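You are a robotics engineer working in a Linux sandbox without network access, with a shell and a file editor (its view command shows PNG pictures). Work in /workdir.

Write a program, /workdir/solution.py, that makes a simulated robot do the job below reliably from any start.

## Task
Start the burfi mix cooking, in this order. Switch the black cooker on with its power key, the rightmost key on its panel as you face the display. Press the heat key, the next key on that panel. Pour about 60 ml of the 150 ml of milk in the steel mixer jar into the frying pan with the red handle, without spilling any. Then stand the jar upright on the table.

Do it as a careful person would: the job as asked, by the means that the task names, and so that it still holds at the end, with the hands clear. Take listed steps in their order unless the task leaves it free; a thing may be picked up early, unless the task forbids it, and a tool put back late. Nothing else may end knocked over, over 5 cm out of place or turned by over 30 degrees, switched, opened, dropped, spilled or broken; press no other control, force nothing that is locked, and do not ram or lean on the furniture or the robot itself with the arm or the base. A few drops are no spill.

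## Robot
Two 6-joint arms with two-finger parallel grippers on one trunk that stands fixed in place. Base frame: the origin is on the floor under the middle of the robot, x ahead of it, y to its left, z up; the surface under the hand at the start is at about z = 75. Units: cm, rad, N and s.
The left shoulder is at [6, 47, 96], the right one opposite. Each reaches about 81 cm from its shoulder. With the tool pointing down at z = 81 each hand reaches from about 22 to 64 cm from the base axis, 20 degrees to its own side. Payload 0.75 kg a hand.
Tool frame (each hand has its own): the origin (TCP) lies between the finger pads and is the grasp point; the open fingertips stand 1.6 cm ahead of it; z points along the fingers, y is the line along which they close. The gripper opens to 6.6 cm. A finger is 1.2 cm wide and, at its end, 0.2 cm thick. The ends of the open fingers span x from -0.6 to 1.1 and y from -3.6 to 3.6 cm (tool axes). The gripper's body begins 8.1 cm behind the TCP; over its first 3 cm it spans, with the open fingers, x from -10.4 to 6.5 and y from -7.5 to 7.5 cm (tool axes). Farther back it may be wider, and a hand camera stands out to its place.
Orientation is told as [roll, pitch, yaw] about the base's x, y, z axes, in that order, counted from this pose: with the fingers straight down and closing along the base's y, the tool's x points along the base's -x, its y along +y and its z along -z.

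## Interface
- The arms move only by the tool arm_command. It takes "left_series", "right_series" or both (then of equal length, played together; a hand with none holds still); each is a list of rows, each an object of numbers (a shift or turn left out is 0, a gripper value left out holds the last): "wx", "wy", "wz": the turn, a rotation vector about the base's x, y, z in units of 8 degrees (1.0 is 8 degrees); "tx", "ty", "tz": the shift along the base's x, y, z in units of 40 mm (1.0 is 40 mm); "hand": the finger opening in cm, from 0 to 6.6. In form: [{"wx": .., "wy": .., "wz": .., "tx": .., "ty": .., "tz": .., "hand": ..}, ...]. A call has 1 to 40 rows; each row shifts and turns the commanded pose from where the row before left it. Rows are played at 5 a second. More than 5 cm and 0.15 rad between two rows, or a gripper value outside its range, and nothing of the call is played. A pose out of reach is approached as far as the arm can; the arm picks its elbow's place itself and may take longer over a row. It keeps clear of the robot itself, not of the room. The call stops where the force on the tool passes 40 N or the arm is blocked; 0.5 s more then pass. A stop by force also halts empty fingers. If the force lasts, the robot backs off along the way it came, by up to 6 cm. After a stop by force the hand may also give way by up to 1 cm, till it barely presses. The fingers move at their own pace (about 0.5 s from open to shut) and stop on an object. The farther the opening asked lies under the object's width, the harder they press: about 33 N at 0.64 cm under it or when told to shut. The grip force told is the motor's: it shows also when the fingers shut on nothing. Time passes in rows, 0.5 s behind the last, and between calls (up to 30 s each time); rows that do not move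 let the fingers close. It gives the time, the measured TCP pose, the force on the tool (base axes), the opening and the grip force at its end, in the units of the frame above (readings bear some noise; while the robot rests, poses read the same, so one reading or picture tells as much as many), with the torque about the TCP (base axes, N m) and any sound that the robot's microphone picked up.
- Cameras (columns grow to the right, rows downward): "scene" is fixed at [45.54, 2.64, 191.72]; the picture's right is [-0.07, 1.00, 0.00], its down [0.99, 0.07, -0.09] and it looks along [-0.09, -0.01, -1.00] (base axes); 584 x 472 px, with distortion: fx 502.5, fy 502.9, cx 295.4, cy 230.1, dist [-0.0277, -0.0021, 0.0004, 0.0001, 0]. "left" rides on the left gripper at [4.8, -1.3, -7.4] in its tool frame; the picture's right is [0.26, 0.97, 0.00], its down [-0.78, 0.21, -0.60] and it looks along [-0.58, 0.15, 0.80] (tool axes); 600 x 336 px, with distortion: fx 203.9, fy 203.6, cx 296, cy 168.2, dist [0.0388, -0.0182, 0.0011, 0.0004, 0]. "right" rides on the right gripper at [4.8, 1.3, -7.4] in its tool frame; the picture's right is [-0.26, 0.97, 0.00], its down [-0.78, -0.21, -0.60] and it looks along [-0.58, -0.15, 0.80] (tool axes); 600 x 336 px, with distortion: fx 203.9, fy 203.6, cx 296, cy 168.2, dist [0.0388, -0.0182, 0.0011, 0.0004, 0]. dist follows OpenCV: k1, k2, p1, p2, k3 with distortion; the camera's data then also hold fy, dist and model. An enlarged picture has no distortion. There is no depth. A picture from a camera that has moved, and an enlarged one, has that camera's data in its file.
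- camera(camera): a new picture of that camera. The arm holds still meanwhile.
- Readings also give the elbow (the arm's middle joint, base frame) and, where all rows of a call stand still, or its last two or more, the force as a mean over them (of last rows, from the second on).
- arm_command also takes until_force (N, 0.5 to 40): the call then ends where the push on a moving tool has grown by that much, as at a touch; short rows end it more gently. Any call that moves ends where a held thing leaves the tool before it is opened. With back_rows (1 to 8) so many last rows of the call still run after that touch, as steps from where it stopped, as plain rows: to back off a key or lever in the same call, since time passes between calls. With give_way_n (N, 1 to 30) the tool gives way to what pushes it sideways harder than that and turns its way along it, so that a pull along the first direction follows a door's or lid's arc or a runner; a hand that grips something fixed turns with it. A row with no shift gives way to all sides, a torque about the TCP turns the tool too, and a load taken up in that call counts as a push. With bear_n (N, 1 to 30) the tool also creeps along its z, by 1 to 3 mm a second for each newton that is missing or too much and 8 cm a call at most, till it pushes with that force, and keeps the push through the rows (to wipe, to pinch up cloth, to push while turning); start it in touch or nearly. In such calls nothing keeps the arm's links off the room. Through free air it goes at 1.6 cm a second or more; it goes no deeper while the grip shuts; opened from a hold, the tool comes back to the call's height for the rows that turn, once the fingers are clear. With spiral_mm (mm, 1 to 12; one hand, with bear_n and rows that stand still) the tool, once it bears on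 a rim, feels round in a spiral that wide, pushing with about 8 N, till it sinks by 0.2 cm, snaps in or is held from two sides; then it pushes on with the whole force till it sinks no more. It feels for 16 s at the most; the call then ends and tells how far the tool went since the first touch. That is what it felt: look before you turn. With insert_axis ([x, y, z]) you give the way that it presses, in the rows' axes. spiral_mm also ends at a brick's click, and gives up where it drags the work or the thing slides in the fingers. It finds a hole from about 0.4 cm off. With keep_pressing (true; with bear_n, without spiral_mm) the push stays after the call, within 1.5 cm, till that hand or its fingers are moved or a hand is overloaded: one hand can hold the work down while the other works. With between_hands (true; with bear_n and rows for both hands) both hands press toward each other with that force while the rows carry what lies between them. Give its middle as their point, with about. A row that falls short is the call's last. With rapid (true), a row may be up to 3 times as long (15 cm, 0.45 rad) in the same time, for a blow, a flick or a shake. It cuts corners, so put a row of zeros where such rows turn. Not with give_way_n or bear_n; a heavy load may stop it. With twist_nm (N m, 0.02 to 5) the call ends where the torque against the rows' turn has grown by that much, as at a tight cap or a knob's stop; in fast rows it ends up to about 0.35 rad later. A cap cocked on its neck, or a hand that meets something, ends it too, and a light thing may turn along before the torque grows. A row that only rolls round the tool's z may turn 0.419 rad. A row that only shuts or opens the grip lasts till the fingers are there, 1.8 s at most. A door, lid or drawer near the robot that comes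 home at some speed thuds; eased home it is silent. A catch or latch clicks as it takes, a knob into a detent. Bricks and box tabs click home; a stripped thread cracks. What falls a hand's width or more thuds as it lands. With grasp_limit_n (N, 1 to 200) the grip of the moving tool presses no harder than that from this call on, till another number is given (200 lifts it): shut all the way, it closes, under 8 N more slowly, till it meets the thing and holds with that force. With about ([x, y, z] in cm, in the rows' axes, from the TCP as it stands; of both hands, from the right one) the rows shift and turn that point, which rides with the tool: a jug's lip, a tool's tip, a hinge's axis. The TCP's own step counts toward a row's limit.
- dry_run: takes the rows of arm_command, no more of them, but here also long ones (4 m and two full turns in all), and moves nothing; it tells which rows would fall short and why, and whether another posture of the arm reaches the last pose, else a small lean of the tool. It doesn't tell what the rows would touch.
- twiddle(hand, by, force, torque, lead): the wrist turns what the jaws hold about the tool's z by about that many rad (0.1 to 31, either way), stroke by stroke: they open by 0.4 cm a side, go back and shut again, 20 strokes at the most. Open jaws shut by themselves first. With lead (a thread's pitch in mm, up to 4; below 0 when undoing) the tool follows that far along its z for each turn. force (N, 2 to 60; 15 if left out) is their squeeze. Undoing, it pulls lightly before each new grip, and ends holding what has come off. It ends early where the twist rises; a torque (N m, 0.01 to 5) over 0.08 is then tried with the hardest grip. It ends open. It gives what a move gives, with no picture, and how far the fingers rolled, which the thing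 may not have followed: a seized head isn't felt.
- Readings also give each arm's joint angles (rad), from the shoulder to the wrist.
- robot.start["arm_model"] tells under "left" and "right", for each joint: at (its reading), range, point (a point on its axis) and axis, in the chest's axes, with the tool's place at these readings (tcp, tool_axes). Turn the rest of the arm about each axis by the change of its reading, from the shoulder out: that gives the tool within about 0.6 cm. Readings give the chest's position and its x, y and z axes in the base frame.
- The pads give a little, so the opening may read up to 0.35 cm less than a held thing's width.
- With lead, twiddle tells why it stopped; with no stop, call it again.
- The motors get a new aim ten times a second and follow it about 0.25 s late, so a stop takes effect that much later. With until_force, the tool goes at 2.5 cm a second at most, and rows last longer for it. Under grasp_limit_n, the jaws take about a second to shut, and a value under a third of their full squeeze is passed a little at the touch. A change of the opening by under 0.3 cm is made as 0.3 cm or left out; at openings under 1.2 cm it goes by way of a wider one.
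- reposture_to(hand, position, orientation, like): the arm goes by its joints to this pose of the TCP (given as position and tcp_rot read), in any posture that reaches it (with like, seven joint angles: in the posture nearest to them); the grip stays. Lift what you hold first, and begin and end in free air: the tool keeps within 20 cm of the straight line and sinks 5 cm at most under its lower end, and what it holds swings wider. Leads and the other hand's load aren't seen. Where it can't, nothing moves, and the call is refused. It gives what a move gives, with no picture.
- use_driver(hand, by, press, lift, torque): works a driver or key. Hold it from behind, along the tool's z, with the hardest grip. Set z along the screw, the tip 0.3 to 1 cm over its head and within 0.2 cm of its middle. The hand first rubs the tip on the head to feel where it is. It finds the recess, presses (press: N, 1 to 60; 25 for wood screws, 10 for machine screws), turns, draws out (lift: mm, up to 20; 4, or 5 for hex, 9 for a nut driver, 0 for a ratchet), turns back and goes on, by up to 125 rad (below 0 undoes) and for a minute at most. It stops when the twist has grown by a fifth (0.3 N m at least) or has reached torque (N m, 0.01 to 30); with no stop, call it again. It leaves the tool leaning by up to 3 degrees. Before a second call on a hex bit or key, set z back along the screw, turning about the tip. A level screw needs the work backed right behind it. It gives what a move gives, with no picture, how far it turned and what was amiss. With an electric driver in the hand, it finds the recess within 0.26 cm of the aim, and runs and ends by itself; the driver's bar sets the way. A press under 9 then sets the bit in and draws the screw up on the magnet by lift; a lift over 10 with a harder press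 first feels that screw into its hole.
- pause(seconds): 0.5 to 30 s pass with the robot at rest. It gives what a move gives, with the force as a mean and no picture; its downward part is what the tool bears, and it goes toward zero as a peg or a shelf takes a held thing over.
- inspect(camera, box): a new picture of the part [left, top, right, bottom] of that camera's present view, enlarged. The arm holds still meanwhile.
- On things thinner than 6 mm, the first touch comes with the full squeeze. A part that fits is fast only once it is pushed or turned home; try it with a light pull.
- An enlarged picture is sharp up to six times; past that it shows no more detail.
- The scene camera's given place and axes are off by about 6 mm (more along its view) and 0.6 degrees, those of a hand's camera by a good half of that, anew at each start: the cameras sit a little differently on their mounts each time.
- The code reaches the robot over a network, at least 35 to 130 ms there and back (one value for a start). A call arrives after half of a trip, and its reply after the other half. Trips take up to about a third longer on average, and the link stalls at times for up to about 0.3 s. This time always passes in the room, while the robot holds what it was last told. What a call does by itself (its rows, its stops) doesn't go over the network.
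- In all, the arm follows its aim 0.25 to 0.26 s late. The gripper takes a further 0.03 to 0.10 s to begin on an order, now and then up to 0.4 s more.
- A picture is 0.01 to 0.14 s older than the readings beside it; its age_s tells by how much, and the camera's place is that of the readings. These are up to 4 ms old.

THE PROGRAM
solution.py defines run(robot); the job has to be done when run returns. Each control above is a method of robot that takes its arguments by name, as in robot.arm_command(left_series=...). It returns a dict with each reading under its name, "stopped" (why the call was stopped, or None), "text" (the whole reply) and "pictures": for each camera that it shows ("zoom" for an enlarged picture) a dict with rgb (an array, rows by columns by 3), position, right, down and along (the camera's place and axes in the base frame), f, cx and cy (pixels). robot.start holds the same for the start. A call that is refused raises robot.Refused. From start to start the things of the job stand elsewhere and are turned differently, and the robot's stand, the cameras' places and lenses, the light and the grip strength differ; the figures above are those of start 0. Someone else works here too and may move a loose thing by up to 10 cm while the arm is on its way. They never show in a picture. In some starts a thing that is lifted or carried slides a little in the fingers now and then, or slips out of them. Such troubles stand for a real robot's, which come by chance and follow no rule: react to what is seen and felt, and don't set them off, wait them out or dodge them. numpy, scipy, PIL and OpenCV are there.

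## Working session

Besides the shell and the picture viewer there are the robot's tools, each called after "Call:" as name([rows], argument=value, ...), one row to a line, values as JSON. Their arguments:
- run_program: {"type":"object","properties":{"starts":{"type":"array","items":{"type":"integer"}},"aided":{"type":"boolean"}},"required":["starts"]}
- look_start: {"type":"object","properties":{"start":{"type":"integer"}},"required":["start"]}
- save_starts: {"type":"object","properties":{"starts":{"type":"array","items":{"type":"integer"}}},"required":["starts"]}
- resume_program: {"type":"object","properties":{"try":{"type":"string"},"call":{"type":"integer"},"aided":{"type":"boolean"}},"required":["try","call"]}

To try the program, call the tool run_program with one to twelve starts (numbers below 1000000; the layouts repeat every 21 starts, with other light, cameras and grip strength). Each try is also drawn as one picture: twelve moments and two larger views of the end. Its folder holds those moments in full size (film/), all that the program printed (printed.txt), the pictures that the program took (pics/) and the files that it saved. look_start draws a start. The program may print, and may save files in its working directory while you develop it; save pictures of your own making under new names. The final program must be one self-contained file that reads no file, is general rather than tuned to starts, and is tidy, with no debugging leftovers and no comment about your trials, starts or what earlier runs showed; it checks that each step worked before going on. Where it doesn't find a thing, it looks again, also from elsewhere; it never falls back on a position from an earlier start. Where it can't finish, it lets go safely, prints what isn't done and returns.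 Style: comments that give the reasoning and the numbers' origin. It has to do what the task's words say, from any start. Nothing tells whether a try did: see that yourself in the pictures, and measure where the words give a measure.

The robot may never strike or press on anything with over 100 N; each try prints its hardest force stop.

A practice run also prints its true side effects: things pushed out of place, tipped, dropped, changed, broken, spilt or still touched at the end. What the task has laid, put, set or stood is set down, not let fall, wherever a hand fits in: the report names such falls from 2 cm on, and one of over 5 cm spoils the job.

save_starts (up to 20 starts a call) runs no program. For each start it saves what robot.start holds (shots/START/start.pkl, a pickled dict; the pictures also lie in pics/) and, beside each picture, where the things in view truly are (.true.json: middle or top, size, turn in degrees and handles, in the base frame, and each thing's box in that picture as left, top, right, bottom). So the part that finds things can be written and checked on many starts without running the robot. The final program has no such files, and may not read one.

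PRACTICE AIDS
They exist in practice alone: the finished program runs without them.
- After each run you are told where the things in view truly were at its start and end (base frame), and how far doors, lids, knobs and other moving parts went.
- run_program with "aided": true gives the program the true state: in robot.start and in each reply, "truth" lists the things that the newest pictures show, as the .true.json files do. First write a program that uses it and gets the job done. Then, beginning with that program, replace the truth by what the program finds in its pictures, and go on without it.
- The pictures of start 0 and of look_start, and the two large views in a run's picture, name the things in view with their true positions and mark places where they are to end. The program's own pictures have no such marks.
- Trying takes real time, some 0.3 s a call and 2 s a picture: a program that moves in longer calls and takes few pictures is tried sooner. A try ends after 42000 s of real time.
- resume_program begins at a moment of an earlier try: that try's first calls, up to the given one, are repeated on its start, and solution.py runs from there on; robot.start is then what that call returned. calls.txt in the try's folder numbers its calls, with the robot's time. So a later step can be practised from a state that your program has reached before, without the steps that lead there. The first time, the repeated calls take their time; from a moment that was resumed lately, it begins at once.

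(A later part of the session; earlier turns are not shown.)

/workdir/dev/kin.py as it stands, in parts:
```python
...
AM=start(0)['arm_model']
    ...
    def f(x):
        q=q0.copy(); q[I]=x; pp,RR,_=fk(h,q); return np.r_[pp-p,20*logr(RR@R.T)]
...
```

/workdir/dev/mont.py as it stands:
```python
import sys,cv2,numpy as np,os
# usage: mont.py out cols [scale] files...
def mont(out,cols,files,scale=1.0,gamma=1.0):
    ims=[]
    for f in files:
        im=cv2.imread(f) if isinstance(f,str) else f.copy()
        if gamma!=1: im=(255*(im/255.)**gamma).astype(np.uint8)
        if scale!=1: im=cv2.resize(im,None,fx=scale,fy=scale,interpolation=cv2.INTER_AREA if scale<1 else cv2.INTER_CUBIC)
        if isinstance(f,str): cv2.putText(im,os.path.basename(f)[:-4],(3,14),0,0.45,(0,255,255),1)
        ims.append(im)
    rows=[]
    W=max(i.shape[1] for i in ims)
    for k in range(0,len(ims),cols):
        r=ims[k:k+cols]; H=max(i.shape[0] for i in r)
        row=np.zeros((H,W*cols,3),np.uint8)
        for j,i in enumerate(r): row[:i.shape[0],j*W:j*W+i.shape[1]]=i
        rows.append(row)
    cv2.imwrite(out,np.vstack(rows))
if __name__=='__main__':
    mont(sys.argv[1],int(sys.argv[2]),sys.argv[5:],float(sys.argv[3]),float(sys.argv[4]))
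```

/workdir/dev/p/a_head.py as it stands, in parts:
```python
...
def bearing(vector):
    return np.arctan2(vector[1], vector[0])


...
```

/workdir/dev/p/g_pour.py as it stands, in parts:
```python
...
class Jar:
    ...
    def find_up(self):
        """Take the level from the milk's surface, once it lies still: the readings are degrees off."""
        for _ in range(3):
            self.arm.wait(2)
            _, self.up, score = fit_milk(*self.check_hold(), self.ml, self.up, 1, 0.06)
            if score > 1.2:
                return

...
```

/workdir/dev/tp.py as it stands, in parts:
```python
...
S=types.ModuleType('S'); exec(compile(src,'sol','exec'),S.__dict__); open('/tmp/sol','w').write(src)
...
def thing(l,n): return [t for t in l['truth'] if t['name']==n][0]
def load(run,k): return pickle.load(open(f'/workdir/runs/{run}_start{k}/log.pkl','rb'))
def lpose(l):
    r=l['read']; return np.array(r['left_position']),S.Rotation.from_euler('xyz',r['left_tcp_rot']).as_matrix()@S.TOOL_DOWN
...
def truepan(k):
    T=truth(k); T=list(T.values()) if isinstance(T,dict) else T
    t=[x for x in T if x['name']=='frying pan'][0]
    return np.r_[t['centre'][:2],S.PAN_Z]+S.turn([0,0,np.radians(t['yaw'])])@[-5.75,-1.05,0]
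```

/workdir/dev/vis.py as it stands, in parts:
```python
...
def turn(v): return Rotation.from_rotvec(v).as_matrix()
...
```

```bash
cd /workdir/dev && cat p/b_pictures.py p/c_things.py p/d_jar.py p/f_keys.py
```

```text
# ---------------------------------------------------------------------------------- pictures

class View:
    """A picture with its camera. shift corrects the camera's given place."""

    def __init__(self, picture, shift=0.0):
        self.rgb = picture["rgb"].astype(np.float32)
        self.size = np.array(self.rgb.shape[1::-1])
        self.place = np.array(picture["position"], float) + shift
        self.axes = np.array([picture["right"], picture["down"], picture["along"]], float)
        self.f = np.array([picture["f"], picture.get("fy", picture["f"])])
        self.middle = np.array([picture["cx"], picture["cy"]])
        self.dist = picture.get("dist", [0.0] * 5)
        self.clear = np.pad(np.ones(self.size[::-1] - 4, np.float32), 2)

    def pixel(self, points):
        c = (np.asarray(points, float) - self.place) @ self.axes.T
        z = np.maximum(c[..., 2], 1e-3)
        x, y = np.clip(c[..., 0] / z, -2, 2), np.clip(c[..., 1] / z, -2, 2)
        k1, k2, p1, p2, k3 = self.dist
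        r = x * x + y * y
        q = np.minimum(r, 3)                # the lens polynomial only holds within the picture
        g = 1 + k1 * q + k2 * q ** 2 + k3 * q ** 3
        return self.middle + self.f * np.stack([x * g + 2 * p1 * x * y + p2 * (r + 2 * x * x),
                                                y * g + p1 * (r + 2 * y * y) + 2 * p2 * x * y], -1)

    def cover(self, points):
        """Leave out what lies behind the hull of these points."""
        cv2.fillConvexPoly(self.clear, cv2.convexHull(self.pixel(points).astype(np.int32)), 0)

    def holds(self, pixels):
        return sample(self.clear, pixels) > 0.99

    def colours(self, points):
        return sample(self.rgb, self.pixel(points))


def sample(image, pixels):
    pixels = pixels.astype(np.float32)
    return cv2.remap(image, pixels[..., 0], pixels[..., 1], cv2.INTER_LINEAR,
                     borderMode=cv2.BORDER_REPLICATE)


def grid(middle, half, scale):
    """The points of a level square around middle, scale to the cm: rows along y, columns along x."""
    steps = np.arange(-round(half * scale), round(half * scale) + 1) / scale
    x, y = np.meshgrid(steps, steps)
    return middle + np.dstack([x, y, np.zeros_like(x)])


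def tones(rgb):
    """Brightness and two colour differences. The root makes the grain alike in light and dark."""
    r, g, b = np.moveaxis(np.sqrt(rgb + 10), -1, 0)
    return np.dstack([(r + g + b) / 3, 2.1 * (r - g), 1.25 * (r + g - 2 * b)])


def disc_mean(image, inner, outer):
    """The mean over the ring between two radii (pixels) around each pixel."""
    r = length(grid(np.zeros(3), outer, 1))
    kernel = ((r >= inner) & (r <= outer)).astype(np.float32)
    return cv2.filter2D(image.astype(np.float32), -1, kernel / kernel.sum())


def roundness(rgb, radius, width):
    """For each pixel, how far the edges at that radius run around it: 1 for a whole circle."""
    image = cv2.GaussianBlur(tones(rgb), (0, 0), 0.8)
    gy, gx = np.gradient(image, axis=(0, 1))
    strength = (gx * gx + gy * gy).sum(-1) + 0.02       # the floor keeps grain from counting
    x, y, _ = np.moveaxis(grid(np.zeros(3), radius + 2 * width, 1), -1, 0)
    weight = np.exp(-0.5 * ((np.hypot(x, y) - radius) / width) ** 2)
    twice = 2 * np.arctan2(y, x)
    return sum(cv2.filter2D(edge.sum(-1) / strength, -1, weight * wave / weight.sum())
               for edge, wave in ((gx * gx - gy * gy, np.cos(twice)), (2 * gx * gy, np.sin(twice))))


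def peaks(score, count):
    """Indices of the highest local maxima, best first."""
    score = score.astype(np.float32)
    rows, cols = np.nonzero(score == cv2.dilate(score, np.ones((9, 9))))
    return [(rows[i], cols[i]) for i in np.argsort(-score[rows, cols])[:count]]


def fit_outline(view, outline, guess, spread, blurs):
    """The parameters that lay a model's outline on the picture's edges, and how well it lies.

    outline(x) gives pixels (curve, point, 2) and which of them can be seen; spread is the doubt
    in guess. Steel mirrors false edges, so several candidates are followed from coarse to fine.
    The score is the edge strength under the outline over that beside it.
    """
    rng = np.random.default_rng(0)
    guess, spread = np.array(guess, float), np.array(spread, float)
    dims = len(guess)

    def improve(x, image, blur, wide):
        pixels, seen = outline(x)
        seen = seen & view.holds(pixels)
        if seen.sum() < 20:
            return [(0.0, x)]
        across = unit(np.gradient(pixels, axis=-2) + 1e-9)[..., ::-1] * [1, -1]
        # How far each parameter moves each point across the outline.
        slopes = np.stack([((outline(x + d)[0] - pixels) * across).sum(-1) / d.sum()
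                           for d in np.diag(spread / 100)], -1)
        slopes = slopes[seen]
        firmness = slopes.T @ slopes / len(slopes) + np.diag((blur / spread) ** 2)
        one_pixel = np.linalg.cholesky(np.linalg.inv(firmness) / dims).T
        # The edge strength is tabled once across every point; candidates then only look it up.
        step = blur / 2
        reach = 9 * blur + wide * 2.5 * np.percentile(length(slopes * spread), 90)
        offsets = np.arange(-int(reach / step), int(reach / step) + 1) * step
        table = []
        for curve, normal in zip(pixels, across):
            at = curve[:, None] + normal[:, None] * offsets[:, None]
            edge = 2 * np.gradient(sample(image, at), axis=1)
            edge = length(cv2.GaussianBlur(edge, (1, 7), 0, sigmaY=1.2))
            edge /= cv2.GaussianBlur(edge, (25, 1), 5) + 0.06
            table.append(np.where(view.holds(at), edge, 0.6))
        table, slopes = np.array(table, np.float32)[seen], slopes / step
        rows = np.arange(len(slopes), dtype=np.float32)

        def score(changes):
            cols = (changes @ slopes.T + len(offsets) // 2).astype(np.float32)
            edge = cv2.remap(table, cols, np.broadcast_to(rows, cols.shape), cv2.INTER_LINEAR)
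            return edge.mean(1) - 0.004 * (((x + changes - guess) / spread) ** 2).sum(1)

        best = (rng.normal(size=(3000, dims)) * spread if wide
                else rng.normal(size=(500, dims)) @ one_pixel * 2.5 * blur)
        best[0] = 0
        best = best[np.argsort(-score(best))[:40 if wide else 8]]
        for size in blur * np.geomspace(1.5, 0.12, 10):
            tries = best[:, None] + size * rng.normal(size=(len(best), 16, dims)) @ one_pixel
            tries[:, 0] = best
            scores = score(tries.reshape(-1, dims)).reshape(len(best), -1)
            best = tries[np.arange(len(best)), scores.argmax(1)]
        distinct = []
        for i in np.argsort(-scores.max(1)):
            if all(np.mean((slopes @ (x + best[i] - y)) ** 2) > 4 for _, y in distinct):
                distinct.append((scores[i].max(), x + best[i]))
        return distinct[:5 if wide else 1]

    found = [(0.0, guess)]
    for stage, blur in enumerate(blurs):
        image = cv2.GaussianBlur(tones(view.rgb), (0, 0), 0.7 * blur)
        found = [f for _, x in found for f in improve(x, image, blur, stage == 0)]
        found = sorted(found, key=lambda f: -f[0])[:max(1, 2 * (len(blurs) - stage) - 3)]
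    return found[0][1], float(found[0][0])


# ------------------------------------------------------------------------------------ things

WORKTOP = np.array([45.0, 0.0, 0.0]), 62.0      # middle and half side of what the arms reach


def find_pan(view):
    """The middle of the pan's rim and the bearing of its handle, or None.

    It is the large circle with a yellow mix in it and a red bar standing off it.
    """
    points = grid(WORKTOP[0] + PAN_Z * UP, WORKTOP[1], 3)
    rgb = view.colours(points)
    yellow = (rgb[..., 1] - rgb[..., 2]) / (rgb[..., 1] + 20)
    score = roundness(rgb, 3 * PAN_R, 1.2) + disc_mean(yellow, 0, 3 * (MIX_R - 2))
    for index in peaks(score, 3):
        middle = points[index]
        rays = RING[:, None] * np.linspace(PAN_R + 2, HANDLE_END - 3, 12)[:, None]
        r, g, b = np.moveaxis(view.colours(middle + (HANDLE_Z - 1 - PAN_Z) * UP + rays), -1, 0)
        # The handle's image in the glass is red too, but dark.
        red = (np.maximum(r - 1.7 * np.maximum(g, b), 0) / np.median(rgb[..., 0])).mean(1)
        if score[index] > 0.6 and red.max() > 0.1:
            return middle, bearing(np.maximum(red - red.max() / 2, 0) @ RING)
    return None


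def find_cooker(view, pan):
    """The middle of the cooker's glass and its yaw, or None: the dark oblong under the pan.

    The yaw is that of the end nearer to the robot, where a cooker has its panel.
    """
    points = grid(np.r_[pan[:2], GLASS_Z], 48, 2)
    red = cv2.GaussianBlur(np.log(view.colours(points)[..., 0] + 10), (0, 0), 0.7)
    rise = np.dstack(np.gradient(red)[::-1])
    rise /= length(rise)[..., None] + 0.05
    rise[length(points - pan) < PAN_R + 3.5] = 0
    best = 0.25, None                       # a quarter of the outline at least must show
    for yaw in np.radians(np.arange(-90, 90, 2)):
        beyond = (abs(grid(np.zeros(3), 26, 2) @ turn(yaw * UP))[..., :2] - COOKER_HALF).max(-1)
        outward = np.dstack(np.gradient(np.tanh(beyond / 0.4))[::-1])
        score = sum(cv2.filter2D(rise[..., i], -1, outward[..., i]) for i in (0, 1))
        score = np.where(length(points - pan) < 24, score / length(outward).sum(), 0)
        if score.max() > best[0]:
            best = score.max(), (points[peaks(score, 1)[0]], yaw)
    return best[1]


def find_keys(view, guess, yaw, doubt):
    """The point midway between the power and heat keys and the cooker's yaw, or None.

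    The two white rings are sought on the glass within doubt of guess. Their spacing gives the
    range, which the readings get wrong by a centimetre.
    """
    scale = 24
    points = grid(guess, doubt + 2.5, scale)
    rings = roundness(view.colours(points), scale * KEY_RING, 2.5)
    rings = cv2.dilate(rings, np.ones((5, 5)))          # leeway for the range and the yaw
    side = np.round(level(yaw + np.pi / 2)[[1, 0]] * HEAT * scale).astype(int)
    pair = np.minimum(np.roll(rings, side, (0, 1)), np.roll(rings, -side, (0, 1)))
    pair = np.where(length(points - guess) < doubt, cv2.GaussianBlur(pair, (0, 0), 2), 0)
    if pair.max() < 0.5:                    # keys give 0.75 and more, lettering 0.25
        return None
    middle = points[peaks(pair, 1)[0]]
    for _ in range(3):
        keys = []
        for key in (POWER, HEAT):
            points = grid(middle + key * level(yaw + np.pi / 2), 1.3, 50)
            light = tones(view.colours(points))[..., 0]
            inner, outer = 50 * KEY_RING - 3.5, 50 * KEY_RING + 3.5
            ridge = disc_mean(light, inner, outer) - disc_mean(light, outer, outer + 6) / 2 \
                - disc_mean(light, inner - 6, inner) / 2
            weight = np.maximum(ridge - 0.8 * ridge[45:-45, 45:-45].max(), 0)[45:-45, 45:-45]
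            keys.append(np.tensordot(weight, points[45:-45, 45:-45], 2) / weight.sum())
        span = keys[1] - keys[0]
        middle = view.place + (np.mean(keys, 0) - view.place) * (HEAT - POWER) / length(span)
        yaw = bearing(span) - np.pi / 2
    return middle, yaw


def find_jars(view, middle, half):
    """Where the jar's mouth may be, likeliest first: circles of its size with white in them."""
    points = grid(np.r_[middle[:2], TABLE_Z + JAR_H], half + RIM_R, 4)
    rgb = view.colours(points)
    darkest = cv2.GaussianBlur(rgb.min(-1), (0, 0), 1) + 10
    # Milk is an even light patch, 3 cm wide at least, somewhere in the circle; a glass lid isn't.
    milk = cv2.dilate(cv2.erode(darkest, np.ones((11, 11))), np.ones((13, 13)))
    # It is lighter than the table around and than the steel wall; a white plate is light all over.
    around = disc_mean(darkest, 4 * (RIM_R + 1), 4 * (RIM_R + 2.5))
    wall = cv2.erode(darkest, cv2.getStructuringElement(cv2.MORPH_ELLIPSE, (35, 35)))
    contrast = np.minimum(milk / np.maximum(around, wall), 2)
    score = roundness(rgb, 4 * RIM_R, 1.0) + 0.5 * np.log(contrast)
    return [(points[index], score[index]) for index in peaks(score, 3)]


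def fit_fingers(view, place, axes, width):
    """How far the open fingers are seen from where the readings put them, in tool axes."""
    edges = []
    for side in (-1, 1):
        # A finger's end and the two edges that run back from it, as they stand against the table.
        near = FINGERTIP + [0, side * width / 2, 0]
        far = near - [0.93, 0, 0]
        edges += [np.linspace(near, far, 16), np.linspace(far, far + [-1.0, side * 0.34, -2], 16),
                  np.linspace(near, near + [0.3, side * 1.36, -2], 16)]

    def outline(x):
        pixels = view.pixel(place + (np.array(edges) + x) @ axes.T)
        return pixels, np.ones(pixels.shape[:2], bool)

    return fit_outline(view, outline, np.zeros(3), [0.25] * 3, (4, 2.5, 1.5, 1))


def fit_rim(view, mouth, axes, doubt, lean, hinge=None):
    """The jar's mouth and axes, refined from its rolled rim, and the fit's score.

    It may be off by doubt (cm) and lean (rad), the latter about hinge.
    """
    hinge = mouth if hinge is None else hinge

    def pose(x):
        swing = turn(axes[:, :2] @ x[3:])
        return hinge + x[:3] + swing @ (mouth - hinge), swing @ axes

    def outline(x):
        middle, frame = pose(x)
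        spokes = RING @ frame.T
        rim = middle + RIM_R * spokes
        aside = BEAD * unit(np.cross(np.cross(frame[:, 2], spokes), rim - view.place))
        return view.pixel([rim + aside, rim - aside]), np.ones((2, len(rim)), bool)

    blurs = (10, 5, 2.5, 1.4, 1) if doubt > 0.5 else (6, 3, 1.6, 1)
    x, score = fit_outline(view, outline, np.zeros(5), [doubt] * 3 + [lean] * 2, blurs)
    return (*pose(x), score)


def volume(height, slope):
    """The milk under the plane z = height + slope . (x, y), in the jar's axes."""
    z = (np.arange(100) + 0.5) * -DEPTH / 100
    r = WALL_R + TAPER * z
    chord = np.clip((z - height) / (r * (length(slope) + 1e-3)), -1, 1)
    return float((r * r * (np.arccos(chord) - chord * np.sqrt(1 - chord ** 2))).mean() * DEPTH)


def height_of(ml, slope):
    heights = np.linspace(-14, 0, 141)
    return float(np.interp(ml, [volume(h, slope) for h in heights], heights))


def tilt_holding(ml):
    """The tilt at which the jar is brim full with that much."""
    slopes = np.linspace(4, 0.5, 141)
    return float(np.arctan(np.interp(ml, [volume(-WALL_R * s, np.array([s, 0])) for s in slopes], slopes)))


def shoreline(ml, slope):
    """Where that much milk meets the jar's wall and floor."""
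    height = height_of(ml, slope)
    rise = RING[:, :2] @ slope
    z = np.maximum((height + WALL_R * rise) / (1 - TAPER * rise), -DEPTH)
    xy = RING[:, :2] * (WALL_R + TAPER * z)[:, None]
    dry = z - height - xy @ slope
    return np.c_[xy + np.outer(dry, slope / (slope @ slope + 1e-6)), z]


def fit_milk(view, mouth, axes, ml, up, doubt_ml, doubt_slope):
    """How much milk the jar holds, which way is up by its surface, and the fit's score."""
    eye = (view.place - mouth) @ axes
    up = up @ axes

    def outline(x):
        shore = shoreline(x[0], x[1:])
        through_mouth = shore - (eye - shore) * shore[:, 2:] / (eye[2] - shore[:, 2:])
        return view.pixel(mouth + shore @ axes.T)[None], length(through_mouth)[None] < WALL_R - 0.35

    x, score = fit_outline(view, outline, np.r_[ml, -up[:2] / up[2]],
                           [doubt_ml, doubt_slope, doubt_slope], (4, 2, 1.2, 1))
    return x[0], axes @ unit(np.r_[-x[1:], 1]), score


# -------------------------------------------------------------------------------------- keys

KEY_LEAN = np.radians(20)   # leaned so, the fingers' corner that the camera sees is the lowest


def survey(arm):
    """The pan's middle and handle, the key pair and the cooker's yaw, from above or from a hand."""
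    for view in views_of_worktop(arm):
        pan = find_pan(view)
        cooker = pan and find_cooker(view, pan[0])
        if cooker:
            middle, yaw = cooker
            # Either end could be the panel: the key rings tell.
            for way in (yaw, yaw + np.pi):
                guess = middle + turn(way * UP) @ KEY_PAIR
                keys = find_keys(overhead(arm.robot, guess + 7 * RING), guess, way, 3)
                if keys:                    # the range is poor from up there: back onto the glass
                    ray = keys[0] - view.place
                    return pan, view.place + ray * (GLASS_Z - view.place[2]) / ray[2], keys[1]
            return pan, middle + turn(yaw * UP) @ KEY_PAIR, yaw
    raise Trouble("the cooker with the red-handled pan wasn't found")


def views_of_worktop(arm):
    """The overhead view, and after it the hand's views from a few places on its side."""
    yield overhead(arm.robot)
    for y in (22, 2, 40):
        arm.move(np.array([28, y if arm.side == "left" else -y, 112]), turn([0, 0.35, 0]) @ TOOL_DOWN)
        yield arm.look()
    arm.park()


def key_postures(pan, key):
    """Tool axes for pressing, with the most room from the pan and its handle first."""
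    middle, handle = pan
    body = [(x, y, -8.1) for x in np.linspace(-10.4, 6.5, 6) for y in np.linspace(-7.5, 7.5, 6)]
    hand = np.r_[body, FINGER, FINGER * [1, -1, 1]] - FINGERTIP
    bar = middle + np.linspace(PAN_R * level(handle), HANDLE_END * level(handle) + 2 * UP, 12)

    def posture(yaw):
        return turn(yaw * UP) @ turn([0, -KEY_LEAN, 0]) @ TOOL_DOWN

    def merit(yaw):
        points = (key + hand @ posture(yaw).T)[:, None]
        room = min(length(points - middle - PAN_R * RING).min(), length(points - bar).min() - 1.6)
        return min(room, 3.0) - 0.3 * abs(yaw - 0.5)    # the wrist is at ease near 0.5 rad

    yaws = sorted(np.arange(-0.7, 1.8, 0.1), key=merit, reverse=True)
    chosen = []
    for yaw in yaws:                        # far enough apart to get out of a lamp's glare
        if merit(yaw) > min(1.0, merit(yaws[0]) - 0.1) and all(abs(yaw - y) > 0.35 for y in chosen):
            chosen.append(yaw)
    return [posture(yaw) for yaw in chosen]


class Panel:
    """The cooker's keys as one hand sees and presses them."""

    def __init__(self, arm, pan, middle, yaw):
        self.arm, self.middle, self.yaw = arm, middle, yaw
        self.window = middle + turn(yaw * UP) @ DISPLAY     # as the overhead camera has it
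        postures = key_postures(pan, self.key(HEAT))
        for self.axes in postures + postures[:1]:
            arm.move(self.above(0, 14), self.axes, 20, [0])
            arm.move(self.above(0, 6), self.axes)
            if self.sight(4.5):
                return
            arm.move(self.above(0, 14), self.axes)
        raise Trouble("the keys weren't found")

    def key(self, which):
        return self.middle + which * level(self.yaw + np.pi / 2)

    def above(self, which, height):
        return self.key(which) + height * UP - self.axes @ FINGERTIP

    def sight(self, doubt):
        found = find_keys(self.arm.look(self.middle + (doubt + 2.5) * RING), self.middle, self.yaw, doubt)
        if found:
            self.middle, self.yaw = found
        return bool(found)

    def push(self, which, force):
        """Bring the fingertip down on a key and off it again. True if the key clicked.

        The readings' errors hardly change over the last centimetres, so a low look that the
        fingers or a glare spoil can be done without.
        """
        arm = self.arm
        for height in (2.0, 1.0):
            self.sight(1.0)
            arm.move(arm.corrected(self.above(which, height), self.axes)[0], arm.aim[1], 4)
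        place, axes = arm.aim
        # The arm yields about a centimetre to 12 N, so the rows may go that far below the key.
        down = [(place - depth * UP, axes) for depth in np.arange(0.25, 1.6 + force / 12, 0.25)]
        back = [(down[-1][0] + rise * UP, axes) for rise in (1.0, 2.0, 3.0)]
        arm.play(down + back, until_force=force, back_rows=len(back))
        arm.aim = arm.pose()
        return "click" in arm.reply["text"]

    def display(self, which):
        """With the hand over a key: where the display's window is lit, and where it shows dark."""
        self.arm.move(*self.arm.corrected(self.above(which, 3.5), self.axes), 8)
        view = overhead(self.arm.robot, self.window + 4 * RING)
        r, g, _ = np.moveaxis(view.colours(grid(self.window, 0.8, 15)), -1, 0)
        return r > 170, (r < 110) & (r > 1.5 * g)

    def press(self, which):
        """Press a key until it has worked, and no oftener: the power key also switches off.

        It has worked when the display changes. Where the pan or the arm hides the display, the
        key's click has to do.
        """
        lit_before, dark = self.display(which)
        in_view = (lit_before | dark).mean() > 0.8 and dark.mean() > 0.3
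        for force in (10, 16, 24):
            clicked = self.push(which, force)
            lit, dark = self.display(which)
            changed = (lit != lit_before).mean() > 0.1
            if in_view and changed or clicked and not (which == POWER and dark.mean() > 0.95):
                return
        raise Trouble("a key doesn't answer")

    def leave(self):
        self.arm.move(self.above(0, 14), self.axes)
        self.arm.park()
```

```bash
cd /workdir/dev && cat tp.py t23.py t26.py t27.py fr.py kin.py; ls ../runs | tr '\n' ' '; nproc; free -g
```

```text
import glob,types,pickle,sys,time,os
import numpy as np,cv2
from kin import truth,start,bowl,rpy,ik,fk
from mont import mont
np.set_printoptions(precision=2, suppress=True, linewidth=170)
src=''.join(open(f).read() for f in sorted(glob.glob('/workdir/dev/p/*.py')))
S=types.ModuleType('S'); exec(compile(src,'sol','exec'),S.__dict__); open('/tmp/sol','w').write(src)
def logs(run): return pickle.load(open(glob.glob(f'/workdir/runs/{run}*/log.pkl')[0],'rb'))
def draw(pic,tag,curves=(),g=.7,k=1):
    im=(255*(pic['rgb'][:,:,::-1]/255.)**g).astype(np.uint8).copy()
    if k!=1: im=cv2.resize(im,None,fx=k,fy=k,interpolation=cv2.INTER_CUBIC if k>1 else cv2.INTER_AREA)
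    for px,col in curves:
        for p in ((px.reshape(-1,2)+.5)*k-.5):
            if np.all(abs(p)<2000): cv2.circle(im,(int(p[0]*16),int(p[1]*16)),8,col,-1,cv2.LINE_AA,4)
    cv2.putText(im,tag,(3,14),0,.5,(0,255,255),1); return im
def thing(l,n): return [t for t in l['truth'] if t['name']==n][0]
def load(run,k): return pickle.load(open(f'/workdir/runs/{run}_start{k}/log.pkl','rb'))
def lpose(l):
    r=l['read']; return np.array(r['left_position']),S.Rotation.from_euler('xyz',r['left_tcp_rot']).as_matrix()@S.TOOL_DOWN
def mount_of(L):
    l=[l for l in L if l['cam']=='left' and 'dist' in l['pic']][1]; p,R=lpose(l)
    return -S.fit_fingers(S.View(l['pic']),p,R,l['read']['left_width'])[0]
def lview(l,mount):
    p,R=lpose(l); v=S.View(l['pic'],R@mount)
    for side in(-1,1): v.cover(p+((S.FINGER[S.FINGER[:,2]>-5]+[.1,l['read']['left_width']/2,0])*[1,side,1])@R.T)
    return v
def truepan(k):
    T=truth(k); T=list(T.values()) if isinstance(T,dict) else T
    t=[x for x in T if x['name']=='frying pan'][0]
    return np.r_[t['centre'][:2],S.PAN_Z]+S.turn([0,0,np.radians(t['yaw'])])@[-5.75,-1.05,0]
from tp import *
run=sys.argv[1]; ims=[]
print('hold',[ (m,round(np.degrees(S.tilt_holding(m)),1)) for m in (60,70,77.5,85,90,100)])
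for k in map(int,sys.argv[2:]):
    L=load(run,k); pan=truepan(k%21)*[1,1,0]; print('==',k)
    for l in L:
        if l['cam']!='left' or not l['truth']: continue
        js=[t for t in l['truth'] if t['name']=='mixer jar']
        if not js: continue
        j=js[0]; p,R=lpose(l)
        s=''
        for n,o in l['fits']:
            if n=='fit_milk': s+=f" ml {o[0]:.1f} sc {o[2]:.2f}"
            if n=='fit_rim': s+=f" rim {o[2]:.2f}"
        if 'pour' in l['tag'] or l['tag']=='peak':
            a=R@S.TAKEN_AXES[:,2]; way=S.bearing(a); F=S.turn(way*S.UP)@S.turn([0,np.radians(j.get('tilt',0)),0]); c=np.array(j['centre'])
            lip=c+F@[5,0,5.1]-pan; foot=c+F@[4.4,0,-5.1]-pan
            s+=f" lip {lip.round(1)} foot {foot.round(1)} est {l.get('tilt',0):.1f}"
        print(l['n'],l['tag'],'t',round(l['read']['time'],1),'T',j.get('tilt'),s)
    ims.append(draw(L[-1]['pic'],str(k),g=.8,k=.85))
mont('/workdir/view/a.png',3,ims)
from tp import *
run=sys.argv[1]
for k in map(int,sys.argv[2:]):
    L=load(run,k); mt=mount_of(L)
    g=[o for l in L if l['tag']=='locate.gauge' for n,o in l['fits'] if n=='fit_milk']
    stood=[l for l in L if l['tag']=='take.follow'][-1]['fits'][0][1][:2]
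    l=[l for l in L if l['tag']=='pour.find_up.check_hold'][-1]; p,R=lpose(l)
    m,F,_=max([o for n,o in l['fits'] if n=='fit_rim'],key=lambda f:f[2]); up=[o for n,o in l['fits'] if n=='fit_milk'][0][1]
    mouth,axes=(m-p)@R,R.T@F; t26=np.degrees(np.arccos(up@F[:,2])); T26=thing(l,'mixer jar')['tilt']
    pk=[l for l in L if l['tag']=='peak'][0]; p2,R2=lpose(pk); v=lview(pk,mt)
    m2,F2,q=S.fit_rim(v,p2+R2@mouth,R2@axes,.2,.03,hinge=p2+R2@S.PINCH)
    e1=np.degrees(np.arccos(up@R2@axes[:,2])); e2=np.degrees(np.arccos(up@F2[:,2])); T=thing(pk,'mixer jar')['tilt']
    st=[l for l in L if l['tag']=='stand.check_hold'][0]; p3,R3=lpose(st); m3,F3,_=max([o for n,o in st['fits'] if n=='fit_rim'],key=lambda f:f[2])
    e3=np.degrees(np.arccos(up@R2@R3.T@F3[:,2]))
    geo=S.volume(-S.WALL_R*np.tan(np.radians(T)),np.array([np.tan(np.radians(T)),0]))
    print(k,f"26: est {t26:.1f} true {T26} | peak est {e1:.1f} refit {e2:.1f} (q {q:.2f}) by later hold {e3:.1f} true {T} | ml {g[0][0]:.0f} left {g[-1][0]:.1f} geo {geo:.1f} up",np.degrees(up[:2]).round(1),'zerr',round(stood[0][2]-85.1,1),'j26',np.array(l['read']['left_joint angles']),'jpk',np.array(pk['read']['left_joint angles']))
from tp import *
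run=sys.argv[1]; ims=[]
for k in map(int,sys.argv[2:]):
    L=load(run,k); pan=[l['fits'][0][1][0] for l in L if l['tag']=='survey' and l['fits']][0]
    ss=[l for l in L if l['tag']=='series']; ss=ss[-11:]
    for l in [ss[i] for i in (0,1,2,3,4,5,7,10)]:
        v=S.View(l['pic']); im=v.colours(S.grid(pan,12,9.5)); im=np.clip(im*170/np.percentile(im[...,0],75),0,255); ims.append(draw(dict(rgb=im),f"{k} {l['t']:.1f}",g=1.3))
mont('/workdir/view/a.png',8,ims)
from tp import *
import kin
I=[0,1,3,4,5,6]
def jac(q):
    p,R,_=fk('left',q); J=[]
    for i in I:
        d=q.copy(); d[i]+=1e-4; p2,R2,_=fk('left',d); J.append(np.r_[(p2-p)/100,S.turn_of(R2@R.T)]/1e-4)
    return np.array(J).T
if __name__=='__main__':
  for run,k in (('019',21),('019',8),('016',0),('016',5)):
    L=load(run,k); last=None; print(run,k)
    for l in L:
        r=l['read']
        if l['cam']!='left' and l['tag']!='series' or l['n']<42: continue
        q=np.array(r['left_joint angles'])
        if last is not None and abs(q-last).max()<.004: continue
        last=q; t=jac(q).T@np.r_[r['left_force'],r['left_moment']]
        print(' ',l['tag'][-16:].ljust(16),'q',q[I],'F',np.array(r['left_force']),'tau',t)
import sys; sys.path.insert(0,'/workdir/dev')
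from base import *
import json
from scipy.optimize import least_squares
def truth(s):
    T={}
    for c in ['scene','left','right']:
        for t in json.load(open(f'/workdir/shots/{s}/pics/000_{c}.true.json'))['things']: T[t['name']]=t
    return T
def start(s): return pickle.load(open(f'/workdir/shots/{s}/start.pkl','rb'))
AM=start(0)['arm_model']
def fk(h,q):
    m=AM[h]; R=np.eye(3); t=np.zeros(3); pts=[]
    for i in range(7):
        a=np.array(m['axis'][i]); p=np.array(m['point'][i]); pts.append(R@p+t+[0,0,96])
        Ri=rv(a*(q[i]-m['at'][i])); t=R@(p-Ri@p)+t; R=R@Ri
    return R@np.array(m['tcp'])+t+[0,0,96], R@np.array(m['tool_axes']).T, pts
def ik(h,p,R,q0=None):
    q0=np.array(AM[h]['at'] if q0 is None else q0); I=[0,1,3,4,5,6]
    def f(x):
        q=q0.copy(); q[I]=x; pp,RR,_=fk(h,q); return np.r_[pp-p,20*logr(RR@R.T)]
    r=least_squares(f,q0[I]); q=q0.copy(); q[I]=r.x
    return q,np.linalg.norm(r.fun)
def bowl(t):
    y=np.radians(t['yaw']); c,s=np.cos(y),np.sin(y); o=np.array([-5.75,-1.05])
    return np.array(t['centre'][:2])+[c*o[0]-s*o[1],s*o[0]+c*o[1]]
if __name__=='__main__':
    for s in range(21):
        T=truth(s); b=bowl(T['frying pan']); hk=np.array(T['heat key']['centre'][:2]); hd=np.array(T['frying pan']['handles'][0][:2])
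        v=b-[6,47]
        print(s,b.round(1),'rel cooker',(b-T['induction cooker']['centre'][:2]).round(1),'D',np.hypot(*v).round(1),'az',np.degrees(np.arctan2(v[1],v[0])).round(),'to heat',np.linalg.norm(b-hk).round(1),'handle dir',np.degrees(np.arctan2(*(hd-b)[::-1])).round(),'hd-heat',(hd-hk).round(1))
003_start0 004_start0 005_start0 006_start1 007_start1 008_start1 009_start0 009_start10 009_start13 009_start14 009_start17 009_start19 009_start2 009_start9 010_start0 010_start9 011_start0 011_start1 011_start2 011_start3 011_start5 011_start9 012_start0 012_start10 013_start0 013_start17 013_start19 013_start3 013_start8 013_start9 014_start0 014_start1 014_start10 014_start11 014_start13 014_start2 014_start4 014_start5 014_start6 014_start7 014_start8 014_start9 015_start0 015_start10 015_start13 015_start17 015_start4 015_start5 015_start7 015_start8 016_start0 016_start10 016_start13 016_start17 016_start26 016_start34 016_start5 016_start8 017_start5 018_start5 019_start1 019_start10 019_start11 019_start13 019_start17 019_start21 019_start26 019_start34 019_start5 019_start6 019_start8 019_start9 2
               total        used        free      shared  buff/cache   available
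Mem:               3           0           2           0           0           3
Swap:              0           0           0
```

```bash
cd /workdir/dev && cat > t28.py <<'E'
from tp import *
# read vs true height of the jar's foot, at the gauge and at the peak
for run,ks in (('016',(5,13,0,8,17,26,34)),('019',(5,26,10,1,13,21,6,8,17,11,9))):
  for k in ks:
    L=load(run,k); pan=truepan(k%21)*[1,1,0]
    sp=[l['fits'][0][1][0] for l in L if l['tag']=='survey' and l['fits']][0]
    stood=[l for l in L if l['tag']=='take.follow'][-1]['fits'][0][1][:2]
    j0=thing([l for l in L if l['tag']=='take.follow'][-1],'mixer jar')
    l=[l for l in L if l['tag']=='pour.find_up.check_hold'][-1]; p,R=lpose(l)
    m,F,_=max([o for n,o in l['fits'] if n=='fit_rim'],key=lambda f:f[2]); up=[o for n,o in l['fits'] if n=='fit_milk'][0]
    mouth,axes=(m-p)@R,R.T@F
    s=f"{run} {k:2d} zerr {stood[0][2]-85.1:5.1f} xyerr {(stood[0][:2]-j0['centre'][:2]).round(1)} panerr {(sp-pan)[:2].round(1)} upq {up[2]:.2f}"
    for x in (l,[l for l in L if l['tag'] in('peak','peak2')][0]):
        p,R=lpose(x); j=thing(x,'mixer jar'); Fr=R@axes
        a=Fr[:,2]; way=S.bearing(a); Ft=S.turn(way*S.UP)@S.turn([0,np.radians(j['tilt']),0]); c=np.array(j['centre'])
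        cr=p+R@mouth-5.05*Fr[:,2]
        s+=f" | T {j['tilt']} foot {(c+Ft@[4.4,0,-5.1]-pan).round(1)} lip {(c+Ft@[5,0,5.1]-pan).round(1)} true-read {(c-cr).round(1)}"
    print(s)
E
python t28.py; cat ../runs/019_start21/printed.txt; cat ../runs/019_start21/calls.txt | tail -40
```

```text
016  5 zerr   0.7 xyerr [ 0.3 -0.4] panerr [ 1.5 -0.1] upq 1.43 | T 22 foot [-1.2 -4.6 91.8] lip [  0.   -0.4 101.1] true-read [ 0.4  0.1 -0.8] | T 57 foot [-1.  -6.7 86.5] lip [ 1.3  1.9 91.6] true-read [-0.9 -0.5 -1.4]
016 13 zerr   0.4 xyerr [-0.2 -0.2] panerr [ 0.9 -1.1] upq 1.48 | T 25 foot [-5.5 -2.6 91.6] lip [ -4.9   2.2 100.6] true-read [-0.   0.4 -0.7] | T 59 foot [-1.1 -8.1 86.2] lip [ 0.1  0.9 90.9] true-read [-0.4 -0.4 -0.5]
016  0 zerr   0.9 xyerr [ 0.2 -0. ] panerr [0.9 2.1] upq 1.61 | T 23 foot [-8.4  5.1 93.2] lip [ -6.7   9.3 102.3] true-read [ 0.1 -0.5 -0.6] | T 56 foot [-3.  -3.8 89.1] lip [ 0.1  4.5 94.3] true-read [-0.8 -0.7 -1.7]
016  8 zerr   0.7 xyerr [ 0.1 -0.1] panerr [1.3 0.2] upq 1.44 | T 22 foot [-6.1 -0.2 91.7] lip [ -5.8   4.2 101. ] true-read [ 0.3  0.4 -0.9] | T 56 foot [-0.8 -6.8 86.9] lip [ 0.7  1.9 92.1] true-read [-0.7 -0.7 -1.2]
016 17 zerr  -0.2 xyerr [-1.1  0. ] panerr [1.3 0.1] upq 1.50 | T 25 foot [-4.2 -3.4 91. ] lip [ -2.8   1.3 100. ] true-read [-0.6  0.9 -0.2] | T 59 foot [-1.2 -5.5 88.1] lip [ 1.6  3.1 92.8] true-read [1.2 0.8 1.1]
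016 26 zerr   0.9 xyerr [ 0.2 -0.4] panerr [ 1.8 -0.1] upq 1.81 | T 21 foot [-1.1 -3.7 92.1] lip [  0.1   0.4 101.4] true-read [ 0.3  0.  -0.8] | T 57 foot [-0.6 -6.5 86.6] lip [ 1.8  2.1 91.7] true-read [-0.9 -0.5 -1.5]
016 34 zerr   0.5 xyerr [-0.3 -0.2] panerr [-0.1 -0.8] upq 1.76 | T 22 foot [-6.3 -2.5 91.5] lip [ -6.1   1.9 100.8] true-read [-0.   0.6 -0.7] | T 59 foot [-2.2 -7.8 86.5] lip [-1.   1.2 91.2] true-read [-0.5 -0.4 -0.6]
019  5 zerr   0.8 xyerr [ 0.3 -0.4] panerr [ 1.5 -0.1] upq 1.43 | T 22 foot [-1.4 -4.4 91.7] lip [ -0.1  -0.2 101. ] true-read [ 0.4  0.  -0.7] | T 58 foot [-0.9 -6.9 86.3] lip [ 1.4  1.8 91.2] true-read [-0.9 -0.5 -1.4]
019 26 zerr   0.9 xyerr [ 0.2 -0.4] panerr [ 1.8 -0.1] upq 1.74 | T 21 foot [-0.9 -3.9 92.1] lip [  0.2   0.2 101.4] true-read [ 0.4  0.  -0.8] | T 58 foot [-0.5 -6.7 86.9] lip [ 1.8  2.  91.8] true-read [-0.9 -0.6 -1.4]
019 10 zerr   0.5 xyerr [ 0.3 -0. ] panerr [ 0.2 -0.7] upq 1.45 | T 23 foot [-3.  -4.7 92.3] lip [ -2.   -0.3 101.4] true-read [ 0.2  0.3 -0.8] | T 59 foot [-1.6 -7.6 86.6] lip [-0.1  1.3 91.3] true-read [-0.9 -0.7 -1.2]
019  1 zerr  -0.2 xyerr [-0.5  0.4] panerr [ 2.3 -2.5] upq 1.65 | T 24 foot [-3.2 -5.5 91.7] lip [ -1.7  -1.1 100.7] true-read [-0.3  0.1  0.5] | T 58 foot [ 0.5 -8.9 88.2] lip [ 3.4 -0.4 93.1] true-read [1.3 0.3 1.5]
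019 13 zerr   0.4 xyerr [-0.2 -0.2] panerr [ 0.9 -1.1] upq 1.47 | T 25 foot [-5.4 -2.8 91.4] lip [ -4.8   2.  100.4] true-read [-0.   0.4 -0.7] | T 58 foot [-1.1 -8.1 86.1] lip [ 0.1  0.8 91. ] true-read [-0.4 -0.4 -0.6]
019 21 zerr   0.9 xyerr [ 0.3 -0. ] panerr [-1.1  2.1] upq 1.52 | T 24 foot [-9.4  3.7 92.9] lip [ -7.5   8.  101.9] true-read [ 0.2 -0.6 -0.7] | T 56 foot [-4.3 -4.5 88.9] lip [-1.1  3.7 94.1] true-read [-0.8 -0.9 -1.8]
019  6 zerr   0.1 xyerr [-0.3  0.1] panerr [1.1 0.9] upq 1.26 | T 28 foot [-5.1 -1.8 91.9] lip [ -3.5   3.2 100.7] true-read [-0.   0.2 -0.1] | T 59 foot [-0.6 -5.3 87.1] lip [ 1.7  3.4 91.8] true-read [0.5 0.3 0.3]
019  8 zerr   0.7 xyerr [ 0.1 -0.1] panerr [1.3 0.2] upq 1.44 | T 22 foot [-6.1 -0.4 91.8] lip [ -5.8   4.  101.1] true-read [ 0.2  0.4 -0.8] | T 55 foot [-0.9 -6.8 87. ] lip [ 0.7  1.8 92.3] true-read [-0.7 -0.5 -1.1]
019 17 zerr  -0.3 xyerr [-1.1 -0. ] panerr [1.3 0.1] upq 1.41 | T 26 foot [-4.  -4.1 90.8] lip [-3.2  0.8 99.7] true-read [-0.6  0.9 -0.1] | T 58 foot [-1.3 -5.5 88.1] lip [ 1.5  3.  93. ] true-read [1.1 0.8 1.1]
019 11 zerr   0.5 xyerr [0.  0.3] panerr [ 0.6 -0.2] upq 1.48 | T 24 foot [-5.7 -2.2 92.6] lip [ -4.6   2.4 101.6] true-read [-0.2 -0.3 -0.1] | T 56 foot [-1.6 -7.  86.4] lip [ 0.5  1.6 91.6] true-read [-0.6 -0.4 -0.6]
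019  9 zerr   0.5 xyerr [-0.   0.1] panerr [-0.2  0.9] upq 1.66 | T 24 foot [-1.6 -6.  90.9] lip [-0.  -1.6 99.9] true-read [-0.  -0.3 -0.1] | T 56 foot [-1.7 -5.8 89.1] lip [ 0.4  2.7 94.3] true-read [-0.2 -0.3 -0.3]
N g26 23.8 T 24 | 33.2/31.6 q0.95 33.2/31.9 q1.05 33.2/31.9 q1.05 T 34
peak 56.3 est 56.4 T 56 at 6.6
!! 69 pour stopped in row 7 (left hand): the force on the tool passed its limit at 40 N (the readings are from after the stop); the commanded pose is now the measured one
50 59.9 s arm_command
51 60.0 s inspect
52 67.4 s arm_command
53 69.2 s arm_command
54 71.9 s pause
55 72.0 s inspect
56 74.0 s arm_command
57 76.1 s pause
58 76.2 s inspect
59 78.5 s pause
60 78.7 s inspect
61 81.0 s pause
62 81.1 s inspect
63 81.4 s camera
64 84.2 s arm_command
65 84.4 s inspect
66 87.6 s arm_command
67 87.7 s inspect
68 87.8 s camera
69 90.4 s arm_command
70 90.5 s inspect
71 91.3 s arm_command
72 91.5 s inspect
73 92.3 s arm_command
74 92.4 s inspect
75 93.3 s arm_command
76 93.4 s inspect
77 94.2 s arm_command
78 94.3 s inspect
79 95.2 s arm_command
80 95.3 s inspect
81 96.1 s arm_command
82 96.2 s inspect
83 97.1 s arm_command
84 97.2 s inspect
85 98.0 s arm_command
86 98.2 s inspect
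87 99.0 s arm_command
88 99.1 s inspect
89 100.0 s arm_command
```

```bash
cd /workdir/dev && python fr.py 2>&1 | head -40; python -c "
from kin import *
print(AM['left'])"; python kin.py
```

```text
019 21
  locate           q [ 0.91 -0.27  2.08  0.01  1.33  0.9 ] F [-5.5  8.6 -2.2] tau [-0.26  0.61  3.76 -0.09  2.41  0.01]
  take.follow      q [ 0.56 -0.09  2.26  0.25  1.09  0.43] F [ 0.5 -0.9  7.7] tau [ 0.19 -1.69 -1.71  0.3   0.4  -0.01]
  take.follow      q [0.53 0.08 2.26 0.28 0.94 0.36] F [-1.9  0.5  5.4] tau [ 0.33 -0.91  0.09  0.15  0.93 -0.02]
  take.check_hold  q [ 0.51 -0.15  1.88  0.22  1.58  0.51] F [  3.5  -0.9 -13.1] tau [-0.49  3.59  2.33 -0.71 -1.42  0.02]
  nd_up.check_hold q [0.95 0.55 0.92 0.33 1.23 2.82] F [ 1.3 -3.   3. ] tau [ 0.33 -0.97 -1.07  0.34 -0.26  0.08]
  pour.check_hold  q [0.88 0.61 0.93 0.53 1.13 2.71] F [-17.8  20.   -9.2] tau [ 3.12  4.25  7.89 -0.6   5.98  0.13]
  series           q [0.76 0.72 0.94 0.97 0.99 2.4 ] F [ 1.1 -1.5  2.2] tau [ 0.31 -0.87 -0.67  0.26  0.15  0.09]
  series           q [0.74 0.73 0.97 1.08 0.98 2.31] F [ 2.6 -2.3  2.6] tau [-0.16 -1.1  -1.1   0.31 -0.17  0.07]
  series           q [0.8  0.72 0.96 0.79 1.07 2.57] F [ 1.5 -2.   1. ] tau [ 0.14 -0.12 -0.34  0.13  0.02  0.1 ]
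019 8
  locate           q [0.58 0.02 1.77 0.01 1.35 0.57] F [-11.4   8.8  -5.7] tau [-0.42  1.42  5.33 -0.19  2.72  0.02]
  take.follow      q [0.36 0.25 1.81 0.23 1.16 0.27] F [-3.2  0.3  3.8] tau [ 0.42 -1.31  0.04  0.2   0.64  0.03]
  take.follow      q [0.33 0.36 1.84 0.24 1.04 0.2 ] F [ 3.4 -1.5  6.1] tau [ 0.03 -2.42 -2.41  0.3  -0.25  0.02]
  take.check_hold  q [0.33 0.18 1.52 0.21 1.57 0.33] F [  1.4  -0.3 -14. ] tau [-0.16  5.15  3.17 -0.64 -0.95 -0.01]
  nd_up.check_hold q [0.8  0.57 0.93 0.24 1.14 2.85] F [-6.3  5.5 -2. ] tau [0.79 1.12 2.52 0.13 2.14 0.12]
  pour.check_hold  q [0.68 0.64 0.94 0.57 1.04 2.67] F [-21.4  18.3  -8.8] tau [ 2.3   4.33  8.13 -0.98  6.05  0.09]
  series           q [0.59 0.71 0.98 0.94 0.93 2.39] F [ 5.7 -3.7  2. ] tau [-1.06 -0.86 -1.67  0.2  -1.3   0.05]
  series           q [0.56 0.71 1.08 1.11 0.91 2.23] F [ 19.4 -12.1  -3.6] tau [-2.87  3.29 -1.89  0.02 -3.24  0.02]
  series           q [0.63 0.66 0.95 0.74 1.   2.57] F [ 9.3 -6.3 -9.4] tau [-1.74  6.51  2.09 -0.96 -1.51  0.13]
  series           q [0.63 0.66 0.95 0.74 1.   2.57] F [ 9.9 -9.3 -8.7] tau [-0.65  6.11  1.4  -0.56 -1.84  0.1 ]
016 0
  locate           q [ 0.89 -0.25  2.05  0.    1.33  0.89] F [-5.5  9.3 -2.6] tau [-0.45  0.53  3.84 -0.2   2.34  0.02]
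  take.follow      q [ 0.56 -0.1   2.27  0.27  1.09  0.43] F [ 0.6 -1.3  6.5] tau [ 0.29 -1.34 -1.5   0.33  0.38 -0.04]
  take.follow      q [0.53 0.07 2.27 0.29 0.93 0.35] F [-3.5  0.9  5. ] tau [ 0.53 -0.62  0.82  0.16  1.25 -0.01]
  take.check_hold  q [ 0.5  -0.14  1.88  0.23  1.57  0.5 ] F [  1.9  -3.8 -13.8] tau [ 0.41  3.78  2.49 -0.15 -1.46  0.03]
  nd_up.check_hold q [0.94 0.55 0.92 0.31 1.25 2.85] F [-3.6  3.9 -0.3] tau [0.73 0.14 1.27 0.21 1.41 0.08]
  peak             q [0.72 0.74 0.94 1.07 1.   2.35] F [1.3 0.4 2.4] tau [-0.44 -1.11 -0.64  0.13  0.23  0.06]
  stand.check_hold q [ 0.5  -0.2   1.9   0.26  1.53  0.5 ] F [12.3 -9.1 -1.3] tau [-0.28  1.35 -3.28  0.4  -3.22  0.05]
  locate           q [ 0.92 -0.24  2.04  0.01  1.36  0.92] F [ 2.3 -0.8 -8.3] tau [-0.36  2.01  1.5  -0.2  -0.79 -0.01]
016 5
  locate           q [ 0.94 -0.32  2.13  0.01  1.33  0.94] F [-4.3  8.5 -3.2] tau [-0.36  0.96  3.94 -0.16  2.34  0.  ]
  take.follow      q [ 0.59 -0.19  2.38  0.26  1.04  0.45] F [ 0.  -0.3  6.2] tau [ 0.17 -1.12 -1.16  0.18  0.44 -0.04]
  take.follow      q [ 0.53 -0.03  2.4   0.29  0.87  0.33] F [ 1.1 -0.7  6.4] tau [ 0.08 -1.26 -1.33  0.14  0.35 -0.03]
  take.check_hold  q [ 0.52 -0.28  2.01  0.22  1.54  0.51] F [  2.3  -0.4 -13.7] tau [-0.36  3.13  2.83 -0.73 -1.16 -0.01]
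  nd_up.check_hold q [0.85 0.57 0.92 0.3  1.2  2.84] F [-13.2  12.6  -7. ] tau [2.05 3.22 5.73 0.02 4.26 0.08]
  peak             q [0.59 0.49 1.51 1.32 0.9  1.98] F [ 17.6 -13.8  -7.5] tau [-2.76  4.89 -1.84  0.24 -3.94  0.05]
  stand.check_hold q [ 0.51 -0.31  2.    0.26  1.53  0.51] F [ 9.1 -5.5 -3.1] tau [-0.61  1.23 -1.9   0.01 -2.53  0.07]
  locate           q [ 0.97 -0.33  2.13  0.01  1.35  0.97] F [ 1.6 -0.3 -8.5] tau [-0.28  1.75  1.75 -0.15 -0.65 -0.01]
{'at': [1.07216, 0.46949, 0.0, 0.77266, 0.00052, 1.91271, 1.07076], 'range': [[-3.05433, 3.05433], [-1.81514, 1.22173], [0.0, 0.0], [0.03491, 3.10669], [-3.05433, 3.05433], [-1.8326, 2.19911], [-3.05433, 3.05433]], 'point': [[6.0, 47.0, -4.8], [6.0, 47.0, 0.0], [6.0, 47.0, 0.0], [15.03, 30.42, 24.06], [24.09, 13.79, 30.51], [28.61, 5.48, 33.74], [28.54, 5.6, 23.27]], 'axis': [[0.0, 0.0, -1.0], [0.8782, 0.4783, 0.0], [0.0, 0.0, 0.0], [0.8782, 0.4783, 0.0], [-0.4527, 0.8312, -0.3227], [0.8783, 0.4781, -0.0005], [0.0068, -0.0115, 0.9999]], 'slides': [False, False, False, False, False, False, False], 'tcp': [28.48, 5.71, 13.77], 'tool_axes': [[-1.0, 0.0006, 0.006], [0.0007, 0.9999, 0.0115], [-0.006, 0.0115, -0.9999]]}
0 [49.1 -7.8] rel cooker [ 0.9 -2.8] D 69.7 az -52.0 to heat 19.2 handle dir 72.0 hd-heat [24.3 27.9]
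1 [41.7  3.8] rel cooker [-6.5  3.8] D 56.0 az -50.0 to heat 17.4 handle dir -41.0 hd-heat [26.5  0. ]
2 [48.5  9.7] rel cooker [-4.7  4.7] D 56.5 az -41.0 to heat 19.1 handle dir -32.0 hd-heat [30.2  3.4]
3 [48.1 -2.9] rel cooker [-0.1 -2.9] D 65.3 az -50.0 to heat 18.1 handle dir 57.0 hd-heat [28.3 25.3]
4 [43.  4.] rel cooker [-5.2  4. ] D 56.7 az -49.0 to heat 18.3 handle dir -33.0 hd-heat [29.5  2.4]
5 [46.9  5.1] rel cooker [-1.3  5.1] D 58.6 az -46.0 to heat 21.7 handle dir -17.0 hd-heat [36.  9.]
6 [48.3  1.1] rel cooker [ 0.1 -3.9] D 62.4 az -47.0 to heat 17.9 handle dir 19.0 hd-heat [37.  13.3]
7 [47.4  3.7] rel cooker [-5.8  3.7] D 59.9 az -46.0 to heat 17.7 handle dir -66.0 hd-heat [19.8 -5.7]
8 [55.7  3.8] rel cooker [2.5 3.8] D 65.8 az -41.0 to heat 23.8 handle dir -80.0 hd-heat [22.9 -7.1]
9 [41.6 13.1] rel cooker [-6.6  8.1] D 49.1 az -44.0 to heat 21.0 handle dir -74.0 hd-heat [16.1 -2.4]
10 [53.4 11. ] rel cooker [5.2 6. ] D 59.5 az -37.0 to heat 27.3 handle dir -155.0 hd-heat [2.5 7.1]
11 [51.8  4.2] rel cooker [3.6 9.2] D 62.7 az -43.0 to heat 28.0 handle dir -56.0 hd-heat [32.3  1.6]
12 [47.8  8.5] rel cooker [-5.4  3.5] D 56.9 az -43.0 to heat 17.7 handle dir 38.0 hd-heat [28.2 27. ]
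13 [55.8  7.1] rel cooker [7.6 7.1] D 63.8 az -39.0 to heat 29.8 handle dir -85.0 hd-heat [26.3 -4. ]
14 [50.3  5. ] rel cooker [2.1 5. ] D 61.0 az -43.0 to heat 24.2 handle dir 32.0 hd-heat [37.  26.6]
15 [44.   9.6] rel cooker [-4.2  4.6] D 53.4 az -45.0 to heat 19.4 handle dir 6.0 hd-heat [33.9 17.1]
16 [54.7  8.8] rel cooker [6.5 3.8] D 61.9 az -38.0 to heat 27.0 handle dir -56.0 hd-heat [35.1 -3.9]
17 [39.1 -0.5] rel cooker [-9.1  4.5] D 57.8 az -55.0 to heat 16.6 handle dir -37.0 hd-heat [24.7  1.8]
18 [48.8  2.5] rel cooker [0.6 2.5] D 61.7 az -46.0 to heat 21.4 handle dir 20.0 hd-heat [37.6 19.9]
19 [50.5  1.1] rel cooker [2.3 1.1] D 63.9 az -46.0 to heat 22.1 handle dir -121.0 hd-heat [ 7.9 -7.1]
20 [53.8  5.5] rel cooker [0.6 5.5] D 63.3 az -41.0 to heat 23.3 handle dir 27.0 hd-heat [36.4 25.5]
```

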